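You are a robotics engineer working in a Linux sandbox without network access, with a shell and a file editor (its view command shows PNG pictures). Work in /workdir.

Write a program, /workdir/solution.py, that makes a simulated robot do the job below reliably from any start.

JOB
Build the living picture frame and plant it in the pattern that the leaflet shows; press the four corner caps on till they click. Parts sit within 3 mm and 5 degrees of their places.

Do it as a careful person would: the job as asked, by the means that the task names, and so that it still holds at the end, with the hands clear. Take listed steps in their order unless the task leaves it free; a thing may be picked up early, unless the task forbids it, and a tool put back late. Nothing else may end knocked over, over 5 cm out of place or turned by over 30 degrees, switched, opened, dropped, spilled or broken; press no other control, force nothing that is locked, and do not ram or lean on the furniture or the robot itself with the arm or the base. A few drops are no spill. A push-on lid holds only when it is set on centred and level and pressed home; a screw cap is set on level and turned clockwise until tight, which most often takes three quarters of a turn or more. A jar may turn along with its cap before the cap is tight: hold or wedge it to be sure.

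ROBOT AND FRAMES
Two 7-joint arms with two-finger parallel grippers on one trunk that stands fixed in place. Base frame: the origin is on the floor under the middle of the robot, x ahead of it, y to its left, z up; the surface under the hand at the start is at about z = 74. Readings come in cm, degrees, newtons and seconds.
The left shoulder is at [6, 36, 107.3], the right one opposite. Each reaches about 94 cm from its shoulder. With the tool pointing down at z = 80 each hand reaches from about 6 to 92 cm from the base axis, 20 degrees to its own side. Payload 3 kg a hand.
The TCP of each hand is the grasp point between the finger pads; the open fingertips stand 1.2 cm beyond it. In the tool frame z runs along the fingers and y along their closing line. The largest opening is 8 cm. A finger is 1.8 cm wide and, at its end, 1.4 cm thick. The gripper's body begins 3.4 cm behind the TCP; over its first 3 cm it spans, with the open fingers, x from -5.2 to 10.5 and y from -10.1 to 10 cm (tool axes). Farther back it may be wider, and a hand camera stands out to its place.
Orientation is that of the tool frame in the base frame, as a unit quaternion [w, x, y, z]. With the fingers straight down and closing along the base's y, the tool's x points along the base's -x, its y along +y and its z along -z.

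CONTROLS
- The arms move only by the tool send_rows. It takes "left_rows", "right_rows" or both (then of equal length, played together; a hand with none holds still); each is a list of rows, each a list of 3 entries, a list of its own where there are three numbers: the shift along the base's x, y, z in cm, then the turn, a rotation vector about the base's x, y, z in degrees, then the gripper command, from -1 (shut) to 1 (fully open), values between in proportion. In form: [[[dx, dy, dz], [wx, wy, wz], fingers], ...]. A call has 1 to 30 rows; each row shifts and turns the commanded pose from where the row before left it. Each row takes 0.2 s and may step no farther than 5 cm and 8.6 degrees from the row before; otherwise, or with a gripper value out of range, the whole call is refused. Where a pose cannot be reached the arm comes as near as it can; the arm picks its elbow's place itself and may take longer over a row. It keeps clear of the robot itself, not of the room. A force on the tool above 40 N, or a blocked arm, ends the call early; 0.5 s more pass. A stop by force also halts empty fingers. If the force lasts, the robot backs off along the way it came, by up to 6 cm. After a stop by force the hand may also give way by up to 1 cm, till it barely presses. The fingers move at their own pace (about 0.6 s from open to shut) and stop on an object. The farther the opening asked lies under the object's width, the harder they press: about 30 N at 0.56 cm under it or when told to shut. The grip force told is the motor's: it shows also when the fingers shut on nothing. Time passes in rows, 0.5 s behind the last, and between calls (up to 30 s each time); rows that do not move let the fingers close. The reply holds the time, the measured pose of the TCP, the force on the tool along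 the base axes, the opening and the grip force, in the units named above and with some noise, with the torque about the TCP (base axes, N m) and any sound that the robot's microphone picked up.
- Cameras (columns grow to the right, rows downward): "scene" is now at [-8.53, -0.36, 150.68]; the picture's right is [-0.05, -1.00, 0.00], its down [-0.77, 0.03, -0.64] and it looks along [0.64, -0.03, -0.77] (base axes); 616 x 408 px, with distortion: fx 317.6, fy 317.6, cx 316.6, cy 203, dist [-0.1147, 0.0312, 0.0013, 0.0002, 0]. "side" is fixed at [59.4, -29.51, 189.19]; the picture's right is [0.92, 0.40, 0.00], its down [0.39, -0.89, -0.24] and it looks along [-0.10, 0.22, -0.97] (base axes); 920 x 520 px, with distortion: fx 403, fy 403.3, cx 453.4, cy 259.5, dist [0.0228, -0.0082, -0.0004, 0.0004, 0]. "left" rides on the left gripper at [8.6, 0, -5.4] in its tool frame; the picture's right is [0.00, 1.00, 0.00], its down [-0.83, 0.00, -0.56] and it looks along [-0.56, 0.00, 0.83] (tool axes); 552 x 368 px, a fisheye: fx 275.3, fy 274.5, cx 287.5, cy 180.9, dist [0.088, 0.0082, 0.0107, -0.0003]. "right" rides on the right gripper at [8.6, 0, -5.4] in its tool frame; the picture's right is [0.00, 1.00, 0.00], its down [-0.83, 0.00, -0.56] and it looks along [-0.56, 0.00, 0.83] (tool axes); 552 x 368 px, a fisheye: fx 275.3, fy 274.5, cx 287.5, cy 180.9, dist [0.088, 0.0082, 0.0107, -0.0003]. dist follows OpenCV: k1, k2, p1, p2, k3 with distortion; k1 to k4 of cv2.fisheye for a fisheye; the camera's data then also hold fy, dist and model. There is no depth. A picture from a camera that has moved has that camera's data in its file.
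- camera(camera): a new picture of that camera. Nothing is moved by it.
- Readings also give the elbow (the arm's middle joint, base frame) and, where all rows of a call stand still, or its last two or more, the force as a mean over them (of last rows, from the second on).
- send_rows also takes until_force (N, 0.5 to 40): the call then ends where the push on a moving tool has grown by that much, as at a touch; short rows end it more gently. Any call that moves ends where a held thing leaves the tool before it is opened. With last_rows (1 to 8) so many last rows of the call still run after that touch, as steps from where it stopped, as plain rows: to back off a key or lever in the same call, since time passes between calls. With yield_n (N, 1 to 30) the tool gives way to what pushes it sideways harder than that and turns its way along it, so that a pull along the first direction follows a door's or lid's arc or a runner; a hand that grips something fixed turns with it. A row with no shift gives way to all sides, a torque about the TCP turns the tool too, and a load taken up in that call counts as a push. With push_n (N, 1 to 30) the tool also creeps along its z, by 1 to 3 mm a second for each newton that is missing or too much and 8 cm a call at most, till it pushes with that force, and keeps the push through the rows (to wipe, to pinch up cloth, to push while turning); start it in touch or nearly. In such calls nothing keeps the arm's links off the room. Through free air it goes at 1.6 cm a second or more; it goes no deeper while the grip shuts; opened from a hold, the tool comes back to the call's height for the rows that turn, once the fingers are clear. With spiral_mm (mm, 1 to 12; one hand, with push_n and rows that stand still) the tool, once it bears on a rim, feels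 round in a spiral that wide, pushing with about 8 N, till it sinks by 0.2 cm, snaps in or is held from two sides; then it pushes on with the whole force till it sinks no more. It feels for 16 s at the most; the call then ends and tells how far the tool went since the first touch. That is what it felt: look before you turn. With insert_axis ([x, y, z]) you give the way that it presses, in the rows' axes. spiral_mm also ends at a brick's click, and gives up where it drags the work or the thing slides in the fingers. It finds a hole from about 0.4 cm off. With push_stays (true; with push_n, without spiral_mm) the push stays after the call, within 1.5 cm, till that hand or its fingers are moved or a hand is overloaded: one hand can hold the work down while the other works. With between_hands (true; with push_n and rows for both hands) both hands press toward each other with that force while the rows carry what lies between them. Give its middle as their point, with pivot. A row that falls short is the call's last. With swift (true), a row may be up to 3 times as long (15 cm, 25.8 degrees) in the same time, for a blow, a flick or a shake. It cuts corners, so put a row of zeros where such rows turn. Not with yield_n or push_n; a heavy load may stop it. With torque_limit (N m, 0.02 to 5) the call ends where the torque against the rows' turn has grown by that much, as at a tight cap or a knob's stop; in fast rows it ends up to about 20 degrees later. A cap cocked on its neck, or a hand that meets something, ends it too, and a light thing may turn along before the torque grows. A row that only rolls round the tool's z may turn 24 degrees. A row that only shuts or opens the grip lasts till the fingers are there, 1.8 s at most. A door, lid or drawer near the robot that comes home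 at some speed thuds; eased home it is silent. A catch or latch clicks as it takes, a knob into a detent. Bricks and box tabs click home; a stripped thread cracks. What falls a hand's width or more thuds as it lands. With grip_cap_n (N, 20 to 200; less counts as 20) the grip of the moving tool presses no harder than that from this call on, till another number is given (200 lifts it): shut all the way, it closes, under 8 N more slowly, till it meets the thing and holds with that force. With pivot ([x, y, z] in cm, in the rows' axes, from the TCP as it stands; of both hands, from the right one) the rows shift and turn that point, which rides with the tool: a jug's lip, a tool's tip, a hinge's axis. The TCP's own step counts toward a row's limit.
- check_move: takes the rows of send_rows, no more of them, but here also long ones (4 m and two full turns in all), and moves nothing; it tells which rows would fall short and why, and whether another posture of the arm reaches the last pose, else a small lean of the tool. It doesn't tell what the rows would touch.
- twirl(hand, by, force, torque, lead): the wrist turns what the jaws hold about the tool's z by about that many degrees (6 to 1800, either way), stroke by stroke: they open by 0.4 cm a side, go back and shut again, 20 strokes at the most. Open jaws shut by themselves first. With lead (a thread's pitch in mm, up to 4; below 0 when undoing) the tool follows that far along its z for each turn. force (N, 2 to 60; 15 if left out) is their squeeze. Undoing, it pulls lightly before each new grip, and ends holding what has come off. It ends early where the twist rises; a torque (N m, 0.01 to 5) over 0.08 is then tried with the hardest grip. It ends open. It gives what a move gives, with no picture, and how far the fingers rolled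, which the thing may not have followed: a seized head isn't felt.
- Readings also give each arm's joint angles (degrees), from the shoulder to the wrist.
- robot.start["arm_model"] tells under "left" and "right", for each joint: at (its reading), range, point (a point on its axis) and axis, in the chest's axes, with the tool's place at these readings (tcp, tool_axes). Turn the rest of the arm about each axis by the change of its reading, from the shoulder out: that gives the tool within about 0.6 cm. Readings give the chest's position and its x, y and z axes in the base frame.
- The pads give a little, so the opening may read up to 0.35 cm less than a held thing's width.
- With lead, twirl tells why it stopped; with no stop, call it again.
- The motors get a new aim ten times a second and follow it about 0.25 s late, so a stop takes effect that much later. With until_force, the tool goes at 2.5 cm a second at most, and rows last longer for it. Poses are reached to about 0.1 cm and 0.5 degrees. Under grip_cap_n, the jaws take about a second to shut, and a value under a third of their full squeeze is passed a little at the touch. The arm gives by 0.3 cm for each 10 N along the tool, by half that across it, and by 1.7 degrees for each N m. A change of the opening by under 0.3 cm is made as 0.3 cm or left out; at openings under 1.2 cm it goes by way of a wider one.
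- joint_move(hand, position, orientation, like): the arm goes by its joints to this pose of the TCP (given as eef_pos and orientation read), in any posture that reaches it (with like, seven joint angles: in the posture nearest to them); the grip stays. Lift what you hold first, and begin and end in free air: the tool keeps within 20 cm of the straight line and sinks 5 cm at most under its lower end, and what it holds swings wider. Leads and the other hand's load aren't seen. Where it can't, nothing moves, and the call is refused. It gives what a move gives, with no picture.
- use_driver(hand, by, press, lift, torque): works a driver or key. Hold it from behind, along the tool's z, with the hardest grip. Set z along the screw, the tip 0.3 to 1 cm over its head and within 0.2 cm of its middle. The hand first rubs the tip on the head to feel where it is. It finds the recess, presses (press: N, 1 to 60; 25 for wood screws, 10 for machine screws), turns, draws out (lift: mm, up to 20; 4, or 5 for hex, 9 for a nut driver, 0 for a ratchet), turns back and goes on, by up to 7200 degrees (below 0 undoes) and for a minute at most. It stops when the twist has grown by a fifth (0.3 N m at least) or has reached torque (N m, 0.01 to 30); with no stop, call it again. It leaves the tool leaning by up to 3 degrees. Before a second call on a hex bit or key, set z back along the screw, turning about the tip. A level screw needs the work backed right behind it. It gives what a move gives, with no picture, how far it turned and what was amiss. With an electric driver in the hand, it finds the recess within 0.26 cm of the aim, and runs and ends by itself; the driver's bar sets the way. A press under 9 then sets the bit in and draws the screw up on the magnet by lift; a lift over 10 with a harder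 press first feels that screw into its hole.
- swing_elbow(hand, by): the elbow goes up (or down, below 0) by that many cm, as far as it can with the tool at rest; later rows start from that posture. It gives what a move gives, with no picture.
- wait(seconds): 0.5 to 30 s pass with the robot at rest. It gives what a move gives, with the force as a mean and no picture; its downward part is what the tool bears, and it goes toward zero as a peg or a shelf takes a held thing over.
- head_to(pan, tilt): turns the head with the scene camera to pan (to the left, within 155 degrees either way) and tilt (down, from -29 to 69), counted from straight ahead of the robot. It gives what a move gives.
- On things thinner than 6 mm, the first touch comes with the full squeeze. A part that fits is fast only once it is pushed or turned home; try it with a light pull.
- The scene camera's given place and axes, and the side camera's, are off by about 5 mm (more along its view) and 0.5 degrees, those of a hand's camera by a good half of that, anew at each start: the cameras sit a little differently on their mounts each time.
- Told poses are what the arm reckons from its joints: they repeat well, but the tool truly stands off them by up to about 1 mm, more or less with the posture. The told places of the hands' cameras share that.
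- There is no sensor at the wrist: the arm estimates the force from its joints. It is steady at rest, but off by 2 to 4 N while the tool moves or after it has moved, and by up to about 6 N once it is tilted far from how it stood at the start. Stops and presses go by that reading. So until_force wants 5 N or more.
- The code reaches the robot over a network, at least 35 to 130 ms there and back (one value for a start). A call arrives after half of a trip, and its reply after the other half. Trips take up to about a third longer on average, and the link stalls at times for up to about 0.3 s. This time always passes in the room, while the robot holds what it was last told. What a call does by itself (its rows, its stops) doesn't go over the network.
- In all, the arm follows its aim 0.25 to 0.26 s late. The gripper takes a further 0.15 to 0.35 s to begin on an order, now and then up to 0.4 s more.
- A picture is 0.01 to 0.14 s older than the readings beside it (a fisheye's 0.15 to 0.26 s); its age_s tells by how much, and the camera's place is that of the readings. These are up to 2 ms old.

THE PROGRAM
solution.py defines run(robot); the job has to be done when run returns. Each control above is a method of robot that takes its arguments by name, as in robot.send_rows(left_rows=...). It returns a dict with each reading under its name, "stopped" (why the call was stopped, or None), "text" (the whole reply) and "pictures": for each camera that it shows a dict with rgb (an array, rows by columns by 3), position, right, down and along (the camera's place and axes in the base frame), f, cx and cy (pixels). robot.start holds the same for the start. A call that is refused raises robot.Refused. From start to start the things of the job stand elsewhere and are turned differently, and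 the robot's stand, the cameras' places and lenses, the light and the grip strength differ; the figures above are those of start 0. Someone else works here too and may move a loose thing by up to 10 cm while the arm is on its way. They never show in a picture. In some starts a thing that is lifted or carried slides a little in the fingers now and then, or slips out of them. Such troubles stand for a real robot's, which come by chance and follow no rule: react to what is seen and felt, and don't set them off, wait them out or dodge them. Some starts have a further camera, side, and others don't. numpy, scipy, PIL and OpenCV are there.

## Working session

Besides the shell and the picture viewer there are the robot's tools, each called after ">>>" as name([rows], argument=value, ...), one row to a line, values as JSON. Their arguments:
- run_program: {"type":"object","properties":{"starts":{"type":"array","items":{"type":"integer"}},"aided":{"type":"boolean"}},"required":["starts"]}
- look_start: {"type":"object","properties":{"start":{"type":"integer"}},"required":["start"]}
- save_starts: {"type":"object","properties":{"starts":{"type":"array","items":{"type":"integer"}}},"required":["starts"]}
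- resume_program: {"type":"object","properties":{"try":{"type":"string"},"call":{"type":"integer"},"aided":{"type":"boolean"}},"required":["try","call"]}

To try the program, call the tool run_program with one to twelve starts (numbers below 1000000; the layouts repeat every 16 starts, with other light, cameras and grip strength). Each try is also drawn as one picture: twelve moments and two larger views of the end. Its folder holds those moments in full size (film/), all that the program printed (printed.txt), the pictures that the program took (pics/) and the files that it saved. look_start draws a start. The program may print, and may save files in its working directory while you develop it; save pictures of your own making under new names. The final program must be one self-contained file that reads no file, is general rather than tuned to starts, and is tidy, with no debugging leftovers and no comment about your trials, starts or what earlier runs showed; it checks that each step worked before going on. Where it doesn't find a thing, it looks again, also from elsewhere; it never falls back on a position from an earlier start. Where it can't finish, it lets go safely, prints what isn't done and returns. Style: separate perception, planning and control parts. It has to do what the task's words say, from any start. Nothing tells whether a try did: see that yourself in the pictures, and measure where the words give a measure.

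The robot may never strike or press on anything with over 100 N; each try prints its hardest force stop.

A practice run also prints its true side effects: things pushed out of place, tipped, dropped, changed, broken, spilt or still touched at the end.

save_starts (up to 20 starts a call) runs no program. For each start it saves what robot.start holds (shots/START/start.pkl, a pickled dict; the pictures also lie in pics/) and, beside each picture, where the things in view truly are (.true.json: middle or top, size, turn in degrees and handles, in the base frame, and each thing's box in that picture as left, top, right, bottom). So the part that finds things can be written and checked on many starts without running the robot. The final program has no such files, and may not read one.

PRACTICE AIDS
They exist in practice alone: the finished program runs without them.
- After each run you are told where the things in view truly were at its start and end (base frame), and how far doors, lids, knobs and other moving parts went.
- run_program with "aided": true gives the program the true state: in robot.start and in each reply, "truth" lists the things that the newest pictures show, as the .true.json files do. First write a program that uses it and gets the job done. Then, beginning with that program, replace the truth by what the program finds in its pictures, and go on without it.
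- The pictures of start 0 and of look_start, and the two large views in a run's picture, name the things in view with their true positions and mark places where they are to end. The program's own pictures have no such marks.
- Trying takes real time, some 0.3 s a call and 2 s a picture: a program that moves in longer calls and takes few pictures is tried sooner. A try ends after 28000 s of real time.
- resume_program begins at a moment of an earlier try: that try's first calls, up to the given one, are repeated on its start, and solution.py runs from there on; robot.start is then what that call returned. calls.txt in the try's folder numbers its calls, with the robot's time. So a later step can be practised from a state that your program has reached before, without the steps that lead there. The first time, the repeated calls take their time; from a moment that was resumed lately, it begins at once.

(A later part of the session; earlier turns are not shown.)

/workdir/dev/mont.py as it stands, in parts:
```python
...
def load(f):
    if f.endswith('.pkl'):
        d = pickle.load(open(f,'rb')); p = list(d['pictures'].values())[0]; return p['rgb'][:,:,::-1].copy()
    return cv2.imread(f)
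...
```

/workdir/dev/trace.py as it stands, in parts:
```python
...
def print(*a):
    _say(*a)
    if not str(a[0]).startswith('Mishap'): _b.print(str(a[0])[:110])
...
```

```bash
cd /workdir; cat src/80_job.py; cat dev/trace.py dev/env.py dev/tr.sh dev/ed.py dev/build.py
```

```text
# ======================================================================
# The job
# ======================================================================

MISHAPS_PER_SLOT = 8
# Where each hand looks on its own side of the board: x, y outwards, the yaw outwards and the pitch.
SURVEY = ((-13, 25, 0, 20), (-12, 43, 40, 15), (3, 43, -30, 15), (21, 42, 0, 5), (20, 30, -25, 0), (4, 26, 45, 10))


class Unfinished(Exception):
    """The job cannot be taken any further."""


def find_board(robot):
    """The board's rough pose, from the head's camera; the head turns while it is not in sight."""
    picture = robot.start["pictures"]["scene"]
    for pan, tilt in ((0, 45), (15, 55), (-15, 55), (0, 35), (None, None)):
        if (board := spot_board(View(picture, Eye()))) is not None:
            return board
        if pan is not None:
            robot.head_to(pan=pan, tilt=tilt)
            picture = robot.camera(camera="scene")["pictures"]["scene"]
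    raise Unfinished("the base board is not to be seen")


class Job:
    def __init__(self, robot):
        self.arms = [Arm(robot, "left"), Arm(robot, "right")]
        self.bench = Bench(find_board(robot))
        self.scene = Scene(self.bench)
        self.hands = Hands(self.arms, self.scene)

    # ---------------------------------------------------------------- getting to know the place

    def measure_board(self, arm):
        """Finds the board exactly with this hand, by sight and by touch, and gives the pictures."""
        views = []
        for start in (0, 25, -25):
            views += self.hands.look_around(arm, self.bench.board[:3, 3], 25, start)
            if views and (board := calibrate_on_board(self.bench.board, views)) is not None:
                self.bench.board = board
                if (level := self.hands.touch_board(arm, board)) is not None:
                    board = calibrate_on_board(raised(board, level - board[2, 3]), views, level_known=True)
                    if board is not None:
                        arm.board = self.bench.board = board
                        return views
        raise Unfinished(f"the {arm.name} hand cannot make out the base board")

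    def read_leaflet(self, arm):
        for x, y, z, span, yaw in ((17, -14, 4, 22, 0), (18, -12, 5, 27, 10), (22, 0, 11, 34, 0), (18, 12, 5, 26, 0)):
            for view in self.hands.look_at(arm, carry(self.bench.board, np.array([x, y, z])), span, yaw, -10):
                if pattern := read_pattern(self.bench.leaflet, view):
                    return pattern
        raise Unfinished("the leaflet's pattern cannot be read")

    def survey_side(self, arm, turned=0):
        side = arm.reach.side
        return [view for x, y, yaw, pitch in SURVEY for view in self.hands.look_at(
            arm, carry(self.bench.board, np.array([x, side * y, 0])), 29, side * (yaw + turned), pitch)]

    def search_side(self, arm, views):
        corners = carry(self.bench.board, np.array([(-25, arm.reach.side * y, 0) for y in (-15, 59)]))[:, :2]
        self.scene.search(views, corners.min(0), corners.max(0) + (58, 0))

    def prepare(self):
        left, right = self.arms
        views = {arm: self.measure_board(arm) + self.survey_side(arm) for arm in self.arms}
        self.scene.adopt(self.read_leaflet(right))
        self.bench.mat = measure_mat(self.bench.board, views[left] + views[right])
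        for arm in (right, left):
            self.search_side(arm, views[arm])
        for part in self.scene.parts:
            if part.kind in (LONG_DIVIDER, SHORT_DIVIDER) and part.tilt < 10:
                self.bench.add_stand(part)

    def search_near(self, place, turned=0):
        """Looks again at the parts round a place, and for missing ones there."""
        target = np.r_[place[:2], self.bench.board[2, 3]]
        views = self.hands.look_around(self.hands.nearest(target), target, 26, turned)
        if len(views) > 1:
            self.scene.search(views, target[:2] - 19, target[:2] + 19)

    def search_everywhere(self, kind, turned):
        for arm in self.arms if kind is PLUG else self.arms[::-1]:
            views = self.survey_side(arm, turned) + self.hands.look_around(arm, self.bench.board[:3, 3], 28, turned)
            self.search_side(arm, views)
            if not self.scene.missing(kind):
                break

    # ---------------------------------------------------------------- building

    def carry_out(self, plan, wary):
        hands, last = self.hands, plan.legs[-1]
        hands.pick(plan.legs[0], plan.part, wary)
        if len(plan.legs) > 1:
            hands.hand_over(*plan.legs, plan.part)
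        if plan.slot:
            hands.put_in(last, plan.slot)
        else:
            hands.set_down(last.arm, last.goal)
            self.scene.forget(plan.part)
            self.search_near(plan.part.place)

    def free_hands(self):
        """Lays down what a hand still holds and takes both hands up out of the way; gives the places used."""
        places = []
        for arm in sorted(self.arms, key=lambda arm: bool(arm.load)):
            if not arm.load and arm.opening < arm.width + 0.3:
                arm.set_opening(arm.width + 0.9)
            low = self.bench.board[2, 3] + CARRY_LEVEL - arm.body.moved(arm.pose).corners()[..., 2].min()
            if low > 1:
                self.hands.back_off(arm, low) if not arm.load else arm.go(raised(arm.pose, low), 1.0)
            if part := arm.load:
                self.hands.set_down(arm, plan_lay_down(self.scene, arm))
                self.scene.forget(part)
                places.append(part.place)
        return places

    def recover(self, mishap, turned):
        if mishap.lost:
            self.scene.forget(mishap.lost)
        for place in self.free_hands() + ([] if mishap.place is None else [mishap.place]):
            self.search_near(place, turned)

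    def fill_one(self, slots):
        """Fills one of these slots, getting over mishaps on the way."""
        mishap, wary = None, True
        for attempt in range(MISHAPS_PER_SLOT):
            turned = (0, 20, -20, 35)[attempt // 2 % 4]
            try:
                if mishap:
                    self.recover(mishap, turned)
                mishap, plan = None, plan_next(self.scene, self.arms, slots)
                if plan is None:
                    self.search_everywhere(slots[0].kind, 35 - 2 * turned)
                    continue
                self.carry_out(plan, wary)
                if plan.slot:
                    return
            except Mishap as new:
                print(f"Mishap: {new}.")
                mishap, wary = new, wary and "something new" not in str(new)
        raise Unfinished(f"no way was found to put in the {slots[0]}")

    def build(self):
        for step in self.scene.steps:
            while slots := [slot for slot in step if not slot.part]:
                self.fill_one(slots)

    def withdraw(self):
        for _ in range(3):
            try:
                self.free_hands()
                for arm in self.arms:
                    self.hands.park(arm)
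                return
            except Mishap as mishap:
                print(f"Mishap: {mishap}.")


def run(robot):
    job = None
    try:
        job = Job(robot)
        job.prepare()
        job.build()
        print("The frame is built and planted.")
    except (Unfinished, Mishap, robot.Refused) as reason:
        undone = [str(slot) for slot in job.scene.slots if not slot.part] if job else []
        print(f"Stopped, because {reason}. Not in place: {'; '.join(undone) or 'any of the parts'}.")
    if job:
        job.withdraw()
# ---- development tracer (never part of the final file)
import pickle as _pickle, time as _time, resource as _resource, traceback as _traceback
np.set_printoptions(precision=2, suppress=True, linewidth=200)
class _Logged:
    def __init__(s, robot):
        s.r, s.start, s.Refused, s.n, s.pics, s.t, s.truth = robot, robot.start, robot.Refused, 0, 0, 0.0, None
        s.f = open('log.pkl', 'wb') if 'REPLAY' not in globals() else None
        s.dump(('start', {}, robot.start))
    def dump(s, e):
        r = {k: v for k, v in e[2].items() if k != 'text'}; r['text'] = '\n'.join(l for l in e[2].get('text', '').splitlines() if 'heard' in l or e[0] == 'check_move')
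        if 'pictures' in r: r['pictures'] = {c: {k: v for k, v in p.items() if k != 'rgb'} for c, p in r['pictures'].items()}
        if s.f: _pickle.dump((e[0], e[1], r), s.f); s.f.flush()
    def __getattr__(s, name):
        def call(**kw):
            r = getattr(s.r, name)(**kw); s.n += 1; s.pics += name == 'camera'; s.t = r.get('time', s.t)
            if name == 'camera': s.truth = r.get('truth')
            s.dump((name, kw, r))
            if 'spiral_mm' in kw: _say('  spiral', r.get('stopped'), [l for l in r['text'].splitlines() if not l.startswith(('left_', 'right_', 'chest', 'head', 'time'))])
            heard = [l for l in r.get('text', '').splitlines() if 'heard' in l]
            if heard or (r.get('stopped') and 'as much as was asked' not in r['stopped']): _say('!!', heard, r.get('stopped'))
            return r
        return call
_R = None; _J = None
import builtins as _b, sys as _sys
_out = open('trace.txt', 'w') if 'REPLAY' not in globals() else _sys.stdout
def _say(*a): _b.print('[%d p%d %.0fs]' % (_R.n, _R.pics, _R.t), *a, file=_out, flush=True)
def print(*a):
    _say(*a)
    if not str(a[0]).startswith('Mishap'): _b.print(str(a[0])[:110])
def _six(p): return np.r_[p[:3, 3], rotation_vector(p)]
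def _keep(name, *a):
    if _R.f: _pickle.dump(a, open('k%04d_%s.pkl' % (_R.n, name), 'wb'))
def _wrap(owner, name, before=None, after=None):
    get, put = (owner.get, owner.__setitem__) if isinstance(owner, dict) else (lambda n: getattr(owner, n), lambda n, v: setattr(owner, n, v))
    f = get(name)
    def g(*a, **k):
        t = _time.process_time(); b = before(*a, **k) if before else None
        r = f(*a, **k)
        if after: after(r, b, _time.process_time() - t, *a, **k)
        return r
    put(name, g)
def _leg(l, part):
    a, b, r = l.tool_at(part), l.goal @ l.grasp, l.arm.reach
    return f'{l.arm.name[0]} c{l.cost:.1f} o{l.opening:.1f} k{l.skew:.0f} g{l.grasp[:3,3].round(1).tolist()} yaw {r.yaw_and_roll(a)[0]:.0f}>{r.yaw_and_roll(b)[0]:.0f} tilt {angle_between(a[:3,2],-Z):.0f}>{angle_between(b[:3,2],-Z):.0f}'
def _part(p): return f'{p.plant} {p.kind.name} {p.place.round(1).tolist()} t{p.tilt:.0f}'.strip()
_G = globals()
_wrap(_G, 'calibrate_on_board', after=lambda r, b, t, g, v, **k: _say('cal', None if r is None else _six(r), _six(v[0].eye.correction), len(v)))
_wrap(_G, 'measure_mat', after=lambda r, *a: _say('mat', r))
_wrap(_G, 'read_pattern', after=lambda r, *a: _say('pattern', r))
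_wrap(_G, 'plan_next', after=lambda r, b, t, *a: _say('PLAN %.1fs' % t, *([None] if r is None else [_part(r.part), '->', r.slot, *[_leg(l, r.part) for l in r.legs]])))
_wrap(Scene, 'search', lambda s, *a: list(s.parts), lambda r, b, t, s, *a: _say('search %.1fs' % t, 'dropped', [_part(p) for p in b if p not in s.parts], 'new', [_part(p) for p in s.parts if p not in b], 'missing', [k.name for k in KINDS if s.missing(k)], 'MB', _resource.getrusage(0).ru_maxrss // 1024))
_wrap(Scene, 'track', lambda s, p, *a: p.pose, lambda r, b, t, s, p, v, *a: _say('  track', r, _six(inverse(b) @ p.pose), 'sup %.2f' % support(p.kind, p.pose, [v], s.blockers(p), True)))
_wrap(Scene, 'track_held', lambda s, p, *a: p.pose, lambda r, b, t, s, p, v: _say('  held', _six(inverse(v.tool) @ p.pose @ inverse(b) @ v.tool), 'sup %.2f' % support(p.kind, p.pose, [v], expected=True)))
_wrap(Scene, 'board_in', after=lambda r, b, t, s, v, bd, *a: _say('  board', None if r is None else _six(inverse(bd) @ r)[[0, 1, 5]], '%.2f' % support(s.assembly, bd if r is None else r, [v], a[0].boxes.grown(.6), True)))
_wrap(Scene, 'examine', after=lambda r, b, t, s, slot, p, v, bd: _say('  examine', r, len(v), (p.pose - bd @ slot.pose)[:3, 3], np.array(slot.misfit(bd, p.pose))))
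_wrap(Arm, 'take_hold', after=lambda r, b, t, a, p, w: _say('  hold %.2f' % a.width))
_wrap(Hands, 'line_up', after=lambda r, b, t, h, a, *x: _say('  lined', (a.load.pose - r)[:2, 3], rotation_vector(a.load.pose @ inverse(r))))
_wrap(Hands, 'lower_into', after=lambda r, b, t, h, a, g: _say('  rise %.2f' % r, (a.load.pose - g)[:2, 3], 'F', a.force))
_wrap(Hands, 'touch_board', after=lambda r, *a: _say('touch', r))
_run = run
def run(robot):
    global _R
    _R = _Logged(robot)
    try: _run(_R)
    finally: _say('END cpu %.0f' % _time.process_time(), 'MB', _resource.getrusage(0).ru_maxrss // 1024)
import os
os.environ['OMP_NUM_THREADS']='1'; os.environ['OPENBLAS_NUM_THREADS']='1'
import sys, glob, pickle, json, time
sys.path.insert(0,'/workdir/dev')
for _f in sorted(glob.glob('/workdir/src/*.py')): exec(compile(open(_f).read(), _f, 'exec'), globals())
from mont import mont
np.set_printoptions(precision=2, suppress=True, linewidth=190)
def load_view(f, eyes):
    d = pickle.load(open(f,'rb')); h,p = list(d['pictures'].items())[0]
    if h=='scene': return View(p, eyes.setdefault(h,Eye()))
    return View(p, eyes.setdefault(h,Eye()), d['last'][h+'_eef_pos'], d['last'][h+'_grip_width'])
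def truth(s): return json.load(open(f'/workdir/shots/{s%16}/pics/000_scene.true.json'))['things']
def true_board(s):
    c=[t for t in truth(s) if t['name']=='long divider'][0]['centre']; return shift(c[0]+15.5,c[1],76.1)
def draw(view, items, scale=2, blockers=None, gamma=0.75):
    im = cv2.resize((255*(view.rgb[:,:,::-1]/255.)**gamma).astype(np.uint8),None,fx=scale,fy=scale,interpolation=cv2.INTER_CUBIC)
    for kind,pose in items:
        t = Trace(kind,pose,view,blockers or Boxes())
        for p,o in zip(t.pixels,t.outline): cv2.circle(im,tuple(np.round((p+.5)*scale-.5).astype(int).tolist()),1,(255,0,255) if o else (255,255,0),-1)
    return im
def six(p): return np.r_[p[:3,3], rotation_vector(p)]
STARTS=[17,18,19,20,21,25,27,30,31]
def kind_of(name):
    return LONG_SIDE if name=='long frame side' else SHORT_SIDE if name=='short frame side' else LONG_DIVIDER if name=='long divider' else SHORT_DIVIDER if name=='short divider' else PLUG if 'plug' in name else None
def true_parts(s):
    out=[]
    for t in truth(s):
        k=kind_of(t['name'])
        if k is None: continue
        p=shift(t['centre'])@turn(Z,t['yaw'])
        if k is PLUG: p=p@shift(0,0,1.5-t['size'][2]/2)
        out.append((k,p,t['name'],t['tilt']))
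    return out
def calibrated(s):
    cal=pickle.load(open('/workdir/dev/cal.pkl','rb')); eyes={'left':Eye(),'right':Eye()}
    eyes['left'].correction=cal[s,'L'][1]; eyes['right'].correction=cal[s,'R'][1]
    eyes['left'].mat_colour=cal[s,'L'][2]; eyes['right'].mat_colour=cal[s,'R'][2]
    return eyes, cal[s,'R'][0]
PAL=dict(mat=(0,90,0),table=(230,230,230),grey=(130,130,130),red=(0,0,255),pale=(0,170,255),soil=(0,0,0),brass=(255,255,0),gold=(0,255,255),green=(100,255,100),blue=(255,80,0),purple=(255,0,200))
def classmap(v): return np.uint8(np.clip(sum(v.material(m)[...,None]*PAL[m] for m in MATERIALS),0,255))
def DEBUG(*a): pass
def perr(kind,a,b):
    d=inverse(a)@b; ang=min(np.linalg.norm(rotation_vector(d@t)) for t in kind.twins); return np.r_[b[:3,3]-a[:3,3],ang]
def png_view(f, eye, opening):
    d=json.load(open(f[:-3]+'json')); d['rgb']=cv2.imread(f)[:,:,::-1]; v=View(d,eye)
    return View(d,eye,(v.told@inverse(CAMERA_MOUNT))[:3,3],opening)
def crop(view, items, point, half=45, scale=5, blockers=None):
    im=draw(view,items,scale,blockers); c=(view.project(np.asarray(point))*scale).astype(int); h=half*scale
    im=cv2.copyMakeBorder(im,h,h,h,h,0); c=np.clip(c,0,np.array(im.shape[1::-1])-2*h); return im[c[1]:c[1]+2*h,c[0]:c[0]+2*h]
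def read_log(run):
    run=run if '/' in run else glob.glob(f'/workdir/runs/{run}*')[-1]
    out=[]; f=open(run+'/log.pkl','rb')
    while True:
        try: out.append(pickle.load(f))
        except EOFError: break
    fs=sorted(glob.glob(run+'/pics/*.png'),key=lambda f:int(os.path.basename(f).split('_')[0])); fs=[f for f in fs if not os.path.basename(f).startswith('000_')]
    for n,(name,kw,r) in enumerate(out):
        for c,p in (r.get('pictures') or {}).items():
            p['file']=run+f'/pics/000_{c}.png' if n==0 else fs.pop(0) if fs else None
    return out
#!/bin/bash
# usage: tr.sh run from_call to_call [width]
awk -v a=$2 -v b=$3 '{n=substr($1,2)+0; if(n>=a&&n<=b) print}' /workdir/runs/$1*/trace.txt | sed -e 's/of the board//; s/the commanded pose.*//; s/  */ /g; s/-0\. /0 /g; s/0\. /0 /g; s/ p\([0-9]*\) [0-9]*s\]/ p\1]/' | cut -c1-${4:-150}
def ed(f, *pairs):
    p='/workdir/'+f; s=open(p).read()
    for a,b in zip(pairs[::2],pairs[1::2]):
        assert s.count(a)==1,(f,s.count(a),a[:80]); s=s.replace(a,b)
    open(p,'w').write(s)
def between(f,a,b,new):
    p='/workdir/'+f; s=open(p).read(); assert s.count(a)==1,(f,s.count(a),a); i=s.index(a); j=s.index(b,i+1) if b else len(s)
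    open(p,'w').write(s[:i]+new+s[j:])
import glob, sys
def source(extra=()):
    return '\n\n'.join(open(f).read() for f in sorted(glob.glob('/workdir/src/*.py')) + list(extra))
if __name__ == '__main__':
    s = source(sys.argv[1:]); compile(s, 'solution.py', 'exec'); open('/workdir/solution.py', 'w').write(s); print(len(s.splitlines()), 'lines')
```

```bash
cd /workdir; dev/tr.sh 011_start12 0 330 140
```

```text
[13 p4] cal [67. -4.48 76.08 -0.01 0.02 -0.15] [ 0.13 -0.17 0.06 0.05 -0.05 0 ] 4
[17 p4] touch 76.17
[17 p4] cal [67. -4.48 76.17 -0.01 0.04 -0.12] [ 0.12 -0.11 -0.01 0.08 -0.04 -0.02] 4
[50 p14] cal [67.01 -4.47 76.12 -0.01 0.05 -0.1 ] [-0.34 0.04 -0.77 0.04 -0.06 0.02] 4
[54 p14] touch 76.11999999999999
[54 p14] cal [67.01 -4.47 76.12 -0.02 0.06 -0.1 ] [-0.34 0.04 -0.77 0.04 -0.06 0.01] 4
[76 p21] pattern ['purple', 'blue', 'gold', 'green', 'green', 'gold', 'blue', 'purple']
[76 p21] mat [-21.12 34.62 -44.88 44.88]
[76 p21] search 12.5s dropped [] new ['long side [65.0, -24.0, 76.9] t0', 'long side [65.0, -29.5, 76.9] t0', 'short side [71.5, -40.1, 76.9
[76 p21] search 8.8s dropped [] new ['gold plug [77.5, 13.6, 76.5] t0', 'purple plug [74.3, 25.7, 76.4] t0', 'green plug [56.5, 17.4, 76.5] 
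[76 p21] PLAN 1.7s long side [65.0, -29.5, 76.9] t0 -> long side at x 6.5, y 0.0 r c0.8 o4.2 k0 g[-4.9, 0.0, 0.9] yaw -0>90 tilt 0>0
[79 p22] track True [ 0.01 0.03 -0.01 0 -0.05 -0.09] sup 0.93
[84 p22] hold 1.97
[89 p23] held [-0.01 0.02 0 0.04 0.01 0.26] sup 0.68
[89 p23] board [-0.04 0.01 0.01] 0.97
[92 p23] lined [ 0.04 -0.02] [ 0.22 0 -0.38]
[93 p23] rise 0.03 [0.06 0.01] F [ 0.5 -0.3 0.2]
[96 p24] held [-0.02 0.01 0 0.05 0.17 -0.18] sup 0.76
[101 p25] examine True 1 [-0.03 -0.01 0 ] [0.03 0.17]
[101 p25] PLAN 0.8s long side [65.0, -24.0, 76.9] t0 -> long side at x -6.5, y 0.0 r c1.2 o4.2 k0 g[7.7, -0.0, 0.9] yaw -0>90 tilt 0>0
[104 p26] track True [-0.02 -0.02 -0.01 0.02 0.05 -0.07] sup 0.92
[109 p26] hold 1.97
[114 p27] held [ 0 0.02 -0.01 -0.01 0 0.1 ] sup 0.69
[114 p27] board [0 -0.01 -0.04] 0.89
[117 p27] lined [0.08 0.03] [-0.13 -0.06 -0.37]
[118 p27] rise -0.00 [0.1 0.07] F [ 0.1 0 -0.3]
[121 p28] held [ 0 0.01 -0.01 -0.02 -0.08 -0.04] sup 0.79
[126 p29] examine True 1 [ 0.06 0 0 ] [0.06 0.35]
[126 p29] PLAN 0.7s short side [71.5, -34.9, 77.0] t0 -> short side at x 0.0, y 12.3 r c0.6 o4.2 k0 g[-1.4, 0.0, 0.9] yaw -0>-0 tilt 0>0
[129 p30] track True [ 0.03 0 -0.01 -0.01 -0.01 -0.09] sup 0.91
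[134 p30] hold 1.94
[140 p31] held [-0.03 0.02 -0.01 0 -0.38 0.38] sup 0.73
[140 p31] board [ 0.04 -0.02 -0.11] 0.81
[143 p31] lined [ 0.03 -0.01] [-0.25 0.46 -0.04]
[144 p31] rise 0.10 [0.04 0.02] F [-1. -0.2 -0.2]
[147 p32] held [0 0.01 0 0.03 -0.3 -0.06] sup 0.82
[153 p33] examine True 1 [ 0.07 0.03 0 ] [0.08 0.18]
[153 p33] PLAN 0.3s short side [71.5, -40.1, 76.9] t0 -> short side at x 0.0, y -12.3 r c0.0 o4.2 k0 g[0.0, -0.0, 0.9] yaw -0>-0 tilt 0>0
[156 p34] track True [-0.02 0 -0.01 0.01 -0.01 -0.06] sup 0.92
[161 p34] hold 1.94
[167 p35] held [-0.02 0.02 -0.02 0.04 -0.22 0.28] sup 0.64
[167 p35] board [ 0.03 0.02 0 ] 0.79
[170 p35] lined [ 0.05 -0.06] [0.31 0.06 0.12]
[171 p35] rise 0.03 [ 0.03 -0.02] F [-0.4 -0.1 -0.1]
[174 p36] held [ 0.01 0.01 -0.01 -0.01 0.07 -0.07] sup 0.79
[179 p37] examine True 1 [ 0.04 0.04 0 ] [0.06 0.11]
[179 p37] PLAN 1.1s cap [75.3, -46.6, 75.6] t0 -> cap at x 6.4, y 12.2 r c2.7 o4.0 k0 g[-0.0, 0.1, 0.8] yaw -1>30 tilt 10>10
[183 p38] track True [ 0.02 0 -0.01 -0.01 0 -1.97] sup 0.90
[188 p38] hold 1.66
[193 p39] held [-0.01 0.01 0 -0.14 -0.28 -0.03] sup 0.66
[193 p39] board [-0.01 0.02 0.03] 0.60
[196 p39] lined [-0.06 0.03] [-0.07 0.1 0.25]
[197 p39] rise 0.14 [0.02 0 ] F [-0.5 -1.2 0.8]
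[203 p39] !! ['heard: snap'] None
[210 p40] examine False 1 [0.23 0.21 0.05] [0.31 0.85]
[213 p41] examine False 2 [0.24 0.2 0.01] [0.31 0.04]
[216 p42] examine False 3 [0.25 0.21 0.01] [0.33 0.04]
[216 p42] Mishap: the cap at x 6.4, y 12.2 does not sit in its place.
[232 p46] search 1.2s dropped [] new [] missing ['cap'] MB 267
[232 p46] PLAN 0.7s cap [85.9, -39.5, 75.6] t0 -> cap at x 6.4, y 12.2 r c3.3 o4.0 k0 g[0.0, 0.0, 0.9] yaw -5>30 tilt 20>20
[236 p47] track True [ 0.02 0.03 -0.01 0 -0.01 -0.37] sup 0.95
[241 p47] hold 1.70
[247 p48] held [ 0.03 0.01 -0.1 -0.3 -1.13 0.09] sup 0.68
[247 p48] board [ 0.16 0.33 -0.28] 0.48
[250 p48] lined [ 0 -0.01] [ 0.27 -0.2 0.02]
[252 p48] spiral None ["right joints allow a turn about the tool's z of: [140.0, -240.0]", 'the right tool went since the first touch: [-0.1
[252 p48] rise 1.60 [-0.12 0 ] F [-1. -5.7 8.8]
[257 p49] held [ 0 0.01 0 -0.2 -0.16 0.1 ] sup 0.71
[257 p49] board [ 0.18 0.36 -0.35] 0.55
[260 p49] lined [0.08 0.11] [-0.05 -0.34 0.18]
[262 p49] spiral None ["right joints allow a turn about the tool's z of: [140.0, -240.0]", 'the right tool went since the first touch: [-0.2
[262 p49] rise 1.59 [-0.16 0.14] F [ 1.8 -3.3 7.2]
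[267 p50] held [0 0.01 0 -0.13 -0.14 0.07] sup 0.73
[267 p50] board [ 0.2 0.35 -0.32] 0.45
[270 p50] lined [0 0.04] [ 0.54 -0.35 -0.43]
[272 p50] spiral None ["right joints allow a turn about the tool's z of: [140.0, -240.0]", 'the right tool went since the first touch: [-0.1
[272 p50] rise 1.61 [-0.13 0.05] F [-2. -6.2 7. ]
[277 p51] held [0 0 0 -0.08 -0.11 0.04] sup 0.73
[277 p51] board [ 0.2 0.37 -0.38] 0.48
[280 p51] lined [-0.04 0.02] [ 0.03 0.38 -0.37]
[282 p51] spiral None ["right joints allow a turn about the tool's z of: [130.0, -240.0]", 'the right tool went since the first touch: [-0.1
[282 p51] rise 1.58 [-0.15 0.19] F [-0.7 -4.3 7.9]
[287 p52] held [ 0 0 0 -0.14 -0.17 0.07] sup 0.75
[287 p52] board [ 0.2 0.38 -0.45] 0.51
[290 p52] lined [ 0.06 -0.09] [ 0.36 -0.21 -0.02]
[292 p52] spiral None ["right joints allow a turn about the tool's z of: [130.0, -240.0]", 'the right tool went since the first touch: [-0.2
[292 p52] rise 1.59 [-0.2 0 ] F [ 1.7 -5.2 8. ]
[297 p53] held [0 0 0 -0.06 -0.18 0.04] sup 0.77
[297 p53] board [ 0.22 0.4 -0.34] 0.48
[300 p53] lined [0.01 0 ] [-0.17 -0.21 -0.36]
[302 p53] spiral None ["right joints allow a turn about the tool's z of: [130.0, -240.0]", 'the right tool went since the first touch: [-0.1
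[302 p53] rise 1.60 [-0.12 -0.03] F [ 0 -4.6 7.4]
[304 p53] Mishap: the cap at x 6.4, y 12.2 does not go in.
[324 p57] search 1.2s dropped [] new ['cap [59.0, -27.3, 75.6] t0'] missing ['cap'] MB 267
[324 p57] PLAN 1.2s cap [59.0, -27.3, 75.6] t0 -> cap at x 6.4, y 12.2 r c2.7 o4.0 k0 g[-0.0, 0.1, 0.8] yaw 15>30 tilt 10>10
[328 p58] track True [ 0.02 0.03 -0.01 0 0 -3.99] sup 0.89
```

```bash
cd /workdir; ls runs/011_start12 runs/011_start12/film | head -40; cat runs/011_start12/printed.txt | tail; ls runs/011_start12/pics | wc -l
```

```text
runs/011_start12:
calls.txt
film
film.png
log.pkl
pics
printed.txt
solution.py
trace.txt

runs/011_start12/film:
00_0s.png
01_36s.png
02_76s.png
03_140s.png
04_200s.png
05_282s.png
06_355s.png
07_507s.png
08_718s.png
09_901s.png
10_1063s.png
11_1190s.png
Stopped, because no way was found to put in the cap at x 6.4, y 12.2 of the board. Not in place: cap at x 6.4,
200
```

```bash
cd /workdir; cat > dev/lg.py <<'EOF'
import sys; sys.path.insert(0,'/workdir/dev')
import pickle, glob, numpy as np
from scipy.spatial.transform import Rotation
np.set_printoptions(precision=2, suppress=True, linewidth=200)
run=glob.glob(f'/workdir/runs/{sys.argv[1]}')[-1]; a,b=int(sys.argv[2]),int(sys.argv[3]); h=sys.argv[4] if len(sys.argv)>4 else 'right'
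f=open(run+'/log.pkl','rb'); L=[]
while True:
    try: L.append(pickle.load(f))
    except EOFError: break
for n in range(a,min(b+1,len(L))):
    name,kw,r=L[n]
    if h+'_eef_pos' not in r: print(n,name); continue
    rows=kw.get(h+'_rows'); s=np.sum([x[0] for x in rows],0) if rows else ''
    R=Rotation.from_quat(np.roll(r[h+'_orientation'],-1))*Rotation.from_euler('y',180,degrees=True).inv()
    extra=(np.array(r[h+'_joint angles']).round(), np.array(r[h+'_elbow']).round()) if len(sys.argv)>5 else ('F',np.array(r[h+'_ft_force']),'w',r[h+'_grip_width'])
    print(n,name[:4],'%.1f'%r['time'],s,np.array(r[h+'_eef_pos']),R.as_rotvec(degrees=True).round(1),*extra,(r.get('stopped') or '')[:20],r.get('text','')[:20])
EOF
python3 dev/lg.py 011_start12 194 210; dev/tr.sh 011_start1/ 175 330 120 | grep -E "board|examine|rise|lined"
```

```text
194 send 301.4 [-0.1  -0.06 -0.6 ] [73.3   7.62 83.73] [ 2.6 -9.6 29.7] F [-0.5 -2.  -0.6] w 1.66  
195 send 302.5 [-0.    0.05 -0.46] [73.32  7.7  83.32] [ 2.6 -9.6 29.7] F [-0.2 -0.2  0. ] w 1.66  
196 send 303.6 [-0.02 -0.03 -0.5 ] [73.24  7.7  82.76] [ 2.4 -9.3 30.1] F [-1.   0.5 -1. ] w 1.66  
197 send 305.8 [ 0.    0.   -1.74] [73.32  7.67 81.66] [ 2.4 -9.3 30.1] F [-0.5 -1.2  0.8] w 1.66 stopped in row 8 (ri 
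198 send 306.6 [ 0.    0.   -0.15] [73.29  7.66 81.65] [ 2.4 -9.4 30.1] F [ 0.  -1.5  3.1] w 1.66  
199 send 307.3 [ 0.    0.   -0.15] [73.32  7.67 81.65] [ 2.4 -9.4 30.1] F [-1.4 -1.7  4.8] w 1.66  
200 send 308.0 [ 0.    0.   -0.15] [73.32  7.67 81.64] [ 2.4 -9.5 30.1] F [-0.5 -1.9  5.9] w 1.66  
201 send 308.8 [ 0.    0.   -0.15] [73.33  7.68 81.63] [ 2.4 -9.6 30.1] F [-1.7 -2.9  8.8] w 1.66  
202 send 309.5 [ 0.    0.   -0.15] [73.34  7.68 81.62] [ 2.4 -9.6 30.1] F [-2.3 -3.6 10.3] w 1.66  
203 send 310.2 [ 0.    0.   -0.15] [73.32  7.65 81.56] [ 2.4 -9.6 30.1] F [-3.8 -4.5 12.1] w 1.66  heard: snap
204 send 311.0 [0.  0.  1.1] [73.2   7.67 81.61] [ 2.4 -9.3 30.1] F [-0.6 -0.4 -3.5] w 1.66  
205 send 311.7 [ 0.12 -0.02  1.05] [73.35  7.66 82.76] [ 2.6 -9.3 30.1] F [-0.2  0.5 -5.4] w 1.66  
206 send 312.7 [0. 0. 0.] [73.4   7.64 82.9 ] [ 2.3 -9.5 30.1] F [ 0.4 -0.1 -1. ] w 2.66  
207 wait 313.8  [73.39  7.63 82.86] [ 2.3 -9.5 30.1] F [ 0.4 -0.3 -1. ] w 2.66  
208 send 315.6 [0.  0.  6.5] [73.33  7.66 89.38] [ 2.3 -9.5 30.1] F [ 0.6 -0.2 -0.8] w 2.66  
209 wait 316.7  [73.33  7.66 89.37] [ 2.3 -9.5 30.1] F [ 0.5 -0.3 -0.9] w 2.66  
210 cameraawk: fatal: cannot open file `/workdir/runs/011_start1/*/trace.txt' for reading: No such file or directory
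```

```bash
cd /workdir; sed -i 's#runs/$1\*/trace.txt#runs/$1/trace.txt#' dev/tr.sh; dev/tr.sh 011_start10 175 460 130 | grep -vE "track True|hold |spiral" 
```

```text
[175 p36] held [ 0.03 0.01 -0.01 0 -0.42 0.15] sup 0.84
[180 p37] examine True 1 [0.07 0.03 0 ] [0.07 0.27]
[180 p37] PLAN 2.3s cap [73.8, -44.2, 75.6] t0 -> cap at x 6.4, y 12.2 r c0.9 o4.0 k0 g[-0.0, 0.0, 0.8] yaw -5>29 tilt 0>0
[194 p39] held [-0.02 0.01 0 -0.27 -4.57 -0.04] sup 0.91
[194 p39] board [-0.07 0.03 0.03] 0.61
[197 p39] lined [ 0.01 0 ] [-0.05 0.4 0.35]
[198 p39] !! ['heard: snap'] stopped in row 8 (right hand): the force on the tool changed by as much as was asked; 
[198 p39] rise 0.02 [0.01 0.04] F [-0.3 0.3 1.4]
[204 p40] examine True 1 [-0.1 0.05 0 ] [0.11 0.01]
[204 p40] PLAN 1.8s cap [54.1, -50.3, 75.6] t0 -> cap at x 6.4, y -12.2 r c0.9 o4.0 k0 g[-0.0, 0.0, 0.8] yaw -9>14 tilt 0>0
[217 p42] held [-0.09 0.01 0.03 -0.21 0.05 -0.03] sup 0.81
[217 p42] board [0.08 0.04 0.01] 0.80
[220 p42] lined [-0.01 -0.06] [-0.39 0.35 -0.11]
[221 p42] rise 0.14 [0.09 0.01] F [ 0.1 -0.3 4.5]
[225 p42] !! ['heard: snap'] None
[232 p43] examine True 1 [ 0.08 -0.11 0 ] [0.14 0 ]
[232 p43] PLAN 1.5s cap [62.6, -21.5, 75.6] t0 -> cap at x -6.4, y 12.2 r c0.9 o4.0 k0 g[-0.0, -0.0, 0.8] yaw 2>44 tilt 0>0
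[235 p44] track False [ 0 0 0 0 0 0.] sup 0.33
[235 p44] Mishap: the cap is no longer where it was.
[251 p48] search 0.8s dropped [] new ['cap [62.5, -21.5, 75.6] t0'] missing [] MB 267
[251 p48] PLAN 1.4s cap [53.0, -44.1, 75.6] t0 -> cap at x -6.4, y 12.2 r c1.0 o4.0 k0 g[0.0, 0.0, 0.8] yaw -14>44 tilt 0>0
[264 p50] held [-0.01 0.01 0 -0.28 -0.09 -0.02] sup 0.70
[264 p50] board [ 0.01 -0.17 -0.13] 0.65
[267 p50] lined [-0.01 0.09] [0.15 0.47 0.3 ]
[268 p50] rise 0.15 [ 0.01 -0.06] F [ 0.7 -1.7 2.5]
[271 p50] !! ['heard: snap'] None
[278 p51] examine True 1 [-0.15 -0.01 0 ] [0.15 0.01]
[278 p51] PLAN 0.9s cap [62.5, -21.5, 75.6] t0 -> cap at x -6.4, y -12.2 r c1.0 o4.0 k0 g[-0.0, 0.0, 0.8] yaw -5>14 tilt 0>0
[292 p53] held [ -0.03 0.01 0.13 -0.38 -12.85 0.1 ] sup 0.82
[292 p53] board [ 0.05 -0.04 0.02] 0.72
[295 p53] lined [-0.06 -0.01] [-0.04 -0.04 -0.31]
[297 p53] !! [] stopped in row 4 (right hand): it sank and bears again, or is held from two sides; 
[297 p53] rise -0.02 [0.15 0.03] F [-0.6 0.4 4.1]
[302 p53] !! ['heard: snap'] None
[309 p54] examine True 1 [-0.05 -0.2 0 ] [0.2 0.01]
[309 p54] PLAN 0.7s long divider [36.5, -9.4, 76.8] t0 -> long divider at x 0.0, y 0.0 r c0.6 o3.0 k0 g[-3.5, 0.0, 0.9] yaw 90>89 
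[322 p56] held [ 0.01 0.01 0 0.07 0.13 0.37] sup 0.75
[322 p56] board [-0.08 -0.04 -0.02] 0.57
[325 p56] lined [-0.02 0 ] [-0.2 0.04 0.34]
[327 p56] !! [] stopped in row 4 (right hand): it sank and bears again, or is held from two sides; 
[327 p56] rise -0.05 [-0.2 -0.19] F [-0.3 0.9 2.3]
[330 p57] held [ 0.12 0 -0.16 0.09 -9.02 0.19] sup 0.86
[334 p58] held [-0.02 0 0 -0.04 -0.31 -0.09] sup 0.72
[334 p58] board [-0.07 -0.14 -0.01] 0.55
[337 p58] lined [0.06 0.03] [-0.28 -0.32 -0.07]
[339 p58] !! [] stopped in row 4 (right hand): it sank and bears again, or is held from two sides; 
[339 p58] rise 0.09 [-0.07 -0.21] F [ 0.3 -0.6 3.3]
[342 p59] held [-0.04 0 0.01 0.02 -0.34 0.13] sup 0.78
[347 p60] examine True 1 [-0.13 -0.02 0 ] [0.13 0.31]
[347 p60] PLAN 1.2s short divider [39.4, -40.9, 76.6] t0 -> short divider at x 0.0, y 0.0 r c0.5 o3.0 k0 g[2.1, 0.0, 0.9] yaw -1>-
[360 p62] held [ 0.02 0.01 0 -0.05 -0.2 0.47] sup 0.65
[360 p62] board [-0.11 -0.31 -0.37] 0.68
[363 p62] lined [-0.02 -0.01] [0 0.22 0.36]
[364 p62] rise 0.03 [-0.02 -0.04] F [1.3 0.5 3.9]
[367 p63] held [ 0.01 0.01 0 0.03 -0.01 0.02] sup 0.63
[372 p64] examine False 1 [-0.15 -0.31 0.06] [0.34 0.54]
[376 p65] examine False 2 [-0.13 -0.29 0 ] [0.31 0.17]
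[379 p66] examine False 3 [-0.14 -0.3 0 ] [0.34 0.11]
[379 p66] Mishap: the short divider at x 0.0, y 0.0 does not sit in its place.
[392 p70] search 1.1s dropped ['gold plug [57.1, 19.8, 76.5] t0'] new [] missing ['short divider', 'plug'] MB 267
[392 p70] PLAN 0.5s short divider [39.4, -45.4, 76.6] t0 -> short divider at x 0.0, y 0.0 r c0.5 o3.0 k0 g[2.1, 0.0, 0.9] yaw -1>-
[405 p72] held [ 0.05 0.01 -0.01 0.01 0.65 0.07] sup 0.61
[405 p72] board [-0.11 -0.28 -0.37] 0.67
[408 p72] lined [0 0.] [ 0.19 -0.21 -0.27]
[410 p72] rise 3.37 [-0.13 0.05] F [ 3.7 -0.9 9.4]
[414 p73] held [-0.11 0 0 -0.03 5.09 0.06] sup 0.62
[414 p73] board [-0.12 -0.33 -0.25] 0.77
[417 p73] lined [-0.01 -0.08] [0.05 0.18 0.11]
[419 p73] rise 3.30 [ 0.22 -0.15] F [0 1.2 6.4]
[423 p74] held [ 0.01 0 -0.14 0.06 2.43 0.17] sup 0.62
[423 p74] board [-0.11 -0.31 -0.26] 0.74
[426 p74] lined [-0.02 0 ] [-0.13 -0.17 0.2 ]
[428 p74] rise 3.39 [0.28 0.11] F [-4.4 2.7 8.8]
[432 p75] held [ 0.01 0.01 0 0.05 0.13 0.28] sup 0.64
[432 p75] board [ 0.03 -0.38 -0.5 ] 0.74
[435 p75] lined [ 0.03 -0.02] [-0.07 0.35 -0.08]
[437 p75] rise 3.35 [ 0.13 -0.16] F [1.9 2.4 9.3]
[441 p76] held [-0.02 0 -0.01 -0.01 0.41 0.1 ] sup 0.69
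[441 p76] board [-0.03 -0.35 -0.57] 0.73
[444 p76] lined [-0.01 0.04] [-0.33 -0.37 -0.47]
[446 p76] rise 3.37 [0.24 0.06] F [-3.5 4.2 11.6]
[451 p77] held [-0.01 0 -0.02 0 0.59 0.02] sup 0.72
[451 p77] board [-0.03 -0.35 -0.55] 0.72
[454 p77] lined [ 0.01 -0.04] [0.02 0.02 0 ]
[456 p77] rise 3.37 [ 0.2 -0.04] F [-1.2 2.8 10.5]
[458 p77] Mishap: the short divider at x 0.0, y 0.0 does not go in.
```

```bash
cd /workdir; cat > dev/elb.py <<'EOF'
import sys, pickle, glob, numpy as np
np.set_printoptions(precision=0, suppress=True, linewidth=200)
for run in sorted(glob.glob(f'/workdir/runs/{sys.argv[1]}*')):
    try: f=open(run+'/log.pkl','rb')
    except: continue
    L=[]
    while True:
        try: L.append(pickle.load(f))
        except EOFError: break
    for h in ('left','right'):
        E=np.array([r[h+'_elbow'] for n,k,r in L if h+'_elbow' in r]); J=np.array([r[h+'_joint angles'] for n,k,r in L if h+'_elbow' in r])
        print(run[14:],h[0],'|y|max %.0f zmin %.0f'%(abs(E[:,1]).max(),E[:,2].min()),J.min(0),J.max(0))
m=L[0][2]['arm_model']['right']; print(m['range']); print(np.array(m['point']), np.array(m['axis']), m['at'])
EOF
python3 dev/elb.py 01
```

```text
011_start0 l |y|max 42 zmin 124 [  3. -50. -13.  71. -30.  19. -38.] [ 44.  46.  17. 168.  12.  84.  83.]
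011_start0 r |y|max 45 zmin 120 [ -3. -52. -20.  74. -25.  12. -61.] [ 44.  53.  11. 168.  21.  78.  86.]
011_start1 l |y|max 45 zmin 122 [ -5. -51. -23.  91. -27.   4. -85.] [ 44.  48.  14. 168.  24.  77.  75.]
011_start1 r |y|max 42 zmin 118 [ -1. -50. -16.  67. -24.   9. -50.] [ 45.  57.  18. 168.  17.  84.  96.]
011_start10 l |y|max 43 zmin 125 [  7. -50. -16.  79. -28.  30. -22.] [ 50.  42.  19. 168.  24.  80. 103.]
011_start10 r |y|max 39 zmin 111 [-125.  -82.  -35.   92.  -31.   -7. -141.] [ 49.  50. 139. 174.  98.  93.  83.]
011_start12 l |y|max 41 zmin 120 [  1. -50. -13.  56. -19.  26. -45.] [ 40.  52.  16. 168.  16.  83.  92.]
011_start12 r |y|max 46 zmin 114 [ -9. -52. -29.  52. -30.  -6. -99.] [ 44.  64.  19. 168.  38.  95. 100.]
011_start4 l |y|max 48 zmin 123 [ -10.  -53.  -29.   92.  -29.   13. -110.] [ 51.  48.  14. 168.  35.  76.  77.]
011_start4 r |y|max 41 zmin 117 [  1. -50. -14.  70. -24.  10. -57.] [ 44.  58.  17. 168.  12.  83.  84.]
011_start7 l |y|max 41 zmin 118 [  2. -50. -11.  48. -20.  36. -26.] [ 41.  56.  19. 168.  12.  89.  83.]
011_start7 r |y|max 51 zmin 121 [ -9. -55. -32.  53. -28.  13. -82.] [ 57.  51.  16. 168.  35.  91.  98.]
[[-164.0, 164.0], [-99.0, 99.0], [-164.0, 164.0], [6.0, 174.0], [-164.0, 164.0], [-33.0, 179.0], [-209.0, 119.0]]
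[[  6. -36.   0.]
 [  6. -36.   0.]
 [ -3. -37.  30.]
 [  4. -35.  33.]
 [ 38. -30.  14.]
 [ 38. -30.  14.]
 [ 47. -28.   3.]] [[ 0.  0.  1.]
 [-0.  1.  0.]
 [-0. -0.  1.]
 [-0.  1. -0.]
 [ 1.  0. -1.]
 [-0.  1.  0.]
 [ 0.  0. -1.]] [5.89, -17.4, 5.03, 148.13, 1.99, 49.22, 9.38]
```

```bash
cd /workdir; python3 - <<'EOF'
import pickle, numpy as np
from scipy.spatial.transform import Rotation
np.set_printoptions(precision=0, suppress=True, linewidth=200)
f=open('runs/011_start10/log.pkl','rb'); L=[]
while True:
    try: L.append(pickle.load(f))
    except EOFError: break
last=None;c=0
for n,(name,kw,r) in enumerate(L):
    if 'right_elbow' not in r: continue
    J=np.array(r['right_joint angles'])
    if last is None or abs(J[2]-last)>14 and (abs(J[2])>28 or abs(last)>28):
        R=Rotation.from_quat(np.roll(r['right_orientation'],-1))*Rotation.from_euler('y',180,degrees=True).inv()
        print(n,np.array(r['right_eef_pos']),R.as_rotvec(degrees=True),J,np.array(r['right_elbow'])); last=J[2]; c+=1
        if c>22: break
EOF
```

```text
0 [ 49. -25. 108.] [0. 0. 0.] [  6. -19.   8. 137.   3.  62.  12.] [  3. -35. 140.]
155 [ 68. -46.  84.] [ -0.   0. -97.] [ 21.  36. -31. 109.  27.  43.  71.] [ 30. -31. 129.]
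166 [ 52. -22.  86.] [-0. -0. -0.] [ 32.  11. -14. 141.   5.  28.  14.] [ 19. -30. 137.]
348 [ 42. -41.  84.] [ 0. -0. -1.] [ 22.  -1. -30. 164.  -1.  17.  -6.] [ 14. -37. 139.]
352 [ 42. -41.  78.] [ 0. -0. -0.] [ 15.  14. -15. 160.  30.   7. -29.] [ 21. -34. 136.]
357 [ 42. -41.  86.] [-0.  0. -1.] [ 26.  -5. -35. 163.  -8.  21.  -1.] [ 12. -39. 139.]
358 [54. -9. 86.] [-0.  0. -1.] [ 46.  21. -17. 127.  11.  34.  22.] [ 21. -24. 134.]
393 [ 41. -45.  84.] [ 0.  0. -0.] [ 20.   0. -34. 162.   0.  18. -15.] [ 14. -38. 139.]
397 [ 42. -45.  78.] [-0. -0. -0.] [  9.  15. -16. 158.  30.   8. -36.] [ 22. -36. 136.]
402 [ 42. -45.  86.] [ 0.  0. -0.] [ 19.  -3. -35. 162.  -4.  21. -11.] [ 12. -39. 139.]
403 [ 54. -10.  86.] [ 0.  0. -1.] [ 44.  20. -15. 127.  10.  34.  23.] [ 21. -25. 134.]
472 [ 36. -37.  90.] [  4. -12.   8.] [-60. -81.  79. 174.  90.  80. -64.] [ -2.  -5. 114.]
475 [ 41. -50.  84.] [ 0. -0. -1.] [-103.  -77.   95.  152.   89.   77.  -74.] [ 21.  -8. 114.]
556 [ 46. -30.  93.] [  4.   4. -95.] [-76. -75.  80. 148.  78.  85.  51.] [  6.  -5. 117.]
569 [ 48. -34.  82.] [-1. -1.  1.] [-86. -72. 101. 146.  89.  68. -52.] [ 12.  -5. 115.]
633 [44. 18. 85.] [ 3. -2. 89.] [-82. -49. 129. 101.  50.  53. -64.] [  9.  -8. 124.]
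639 [ 34. -36. 102.] [-0.  0. -0.] [-39. -60.  39. 166.  35.  72. -30.] [ -9. -17. 128.]
653 [ 46. -35.  84.] [ 0. -0.  0.] [-103.  -14.  112.  155.   35.   24.  -23.] [ 16. -27. 137.]
657 [ 46. -35.  78.] [-0.  0.  0.] [-124.  -25.  137.  150.   56.   20.  -39.] [ 21. -23. 133.]
662 [ 46. -35.  86.] [-0.  0. -0.] [-94. -12. 102. 155.  28.  25. -17.] [ 15. -28. 138.]
663 [ 54. -10.  85.] [-0.  0. -0.] [-99. -33. 128. 125.  40.  41.   2.] [ 16. -16. 131.]
721 [ 46. -35.  85.] [ 0. -1. -2.] [-87. -27.  99. 154.  54.  33. -34.] [ 13. -20. 135.]
722 [ 46. -35.  80.] [-0. -1. -2.] [-106.  -31.  120.  150.   68.   28.  -44.] [ 18. -19. 132.]
```

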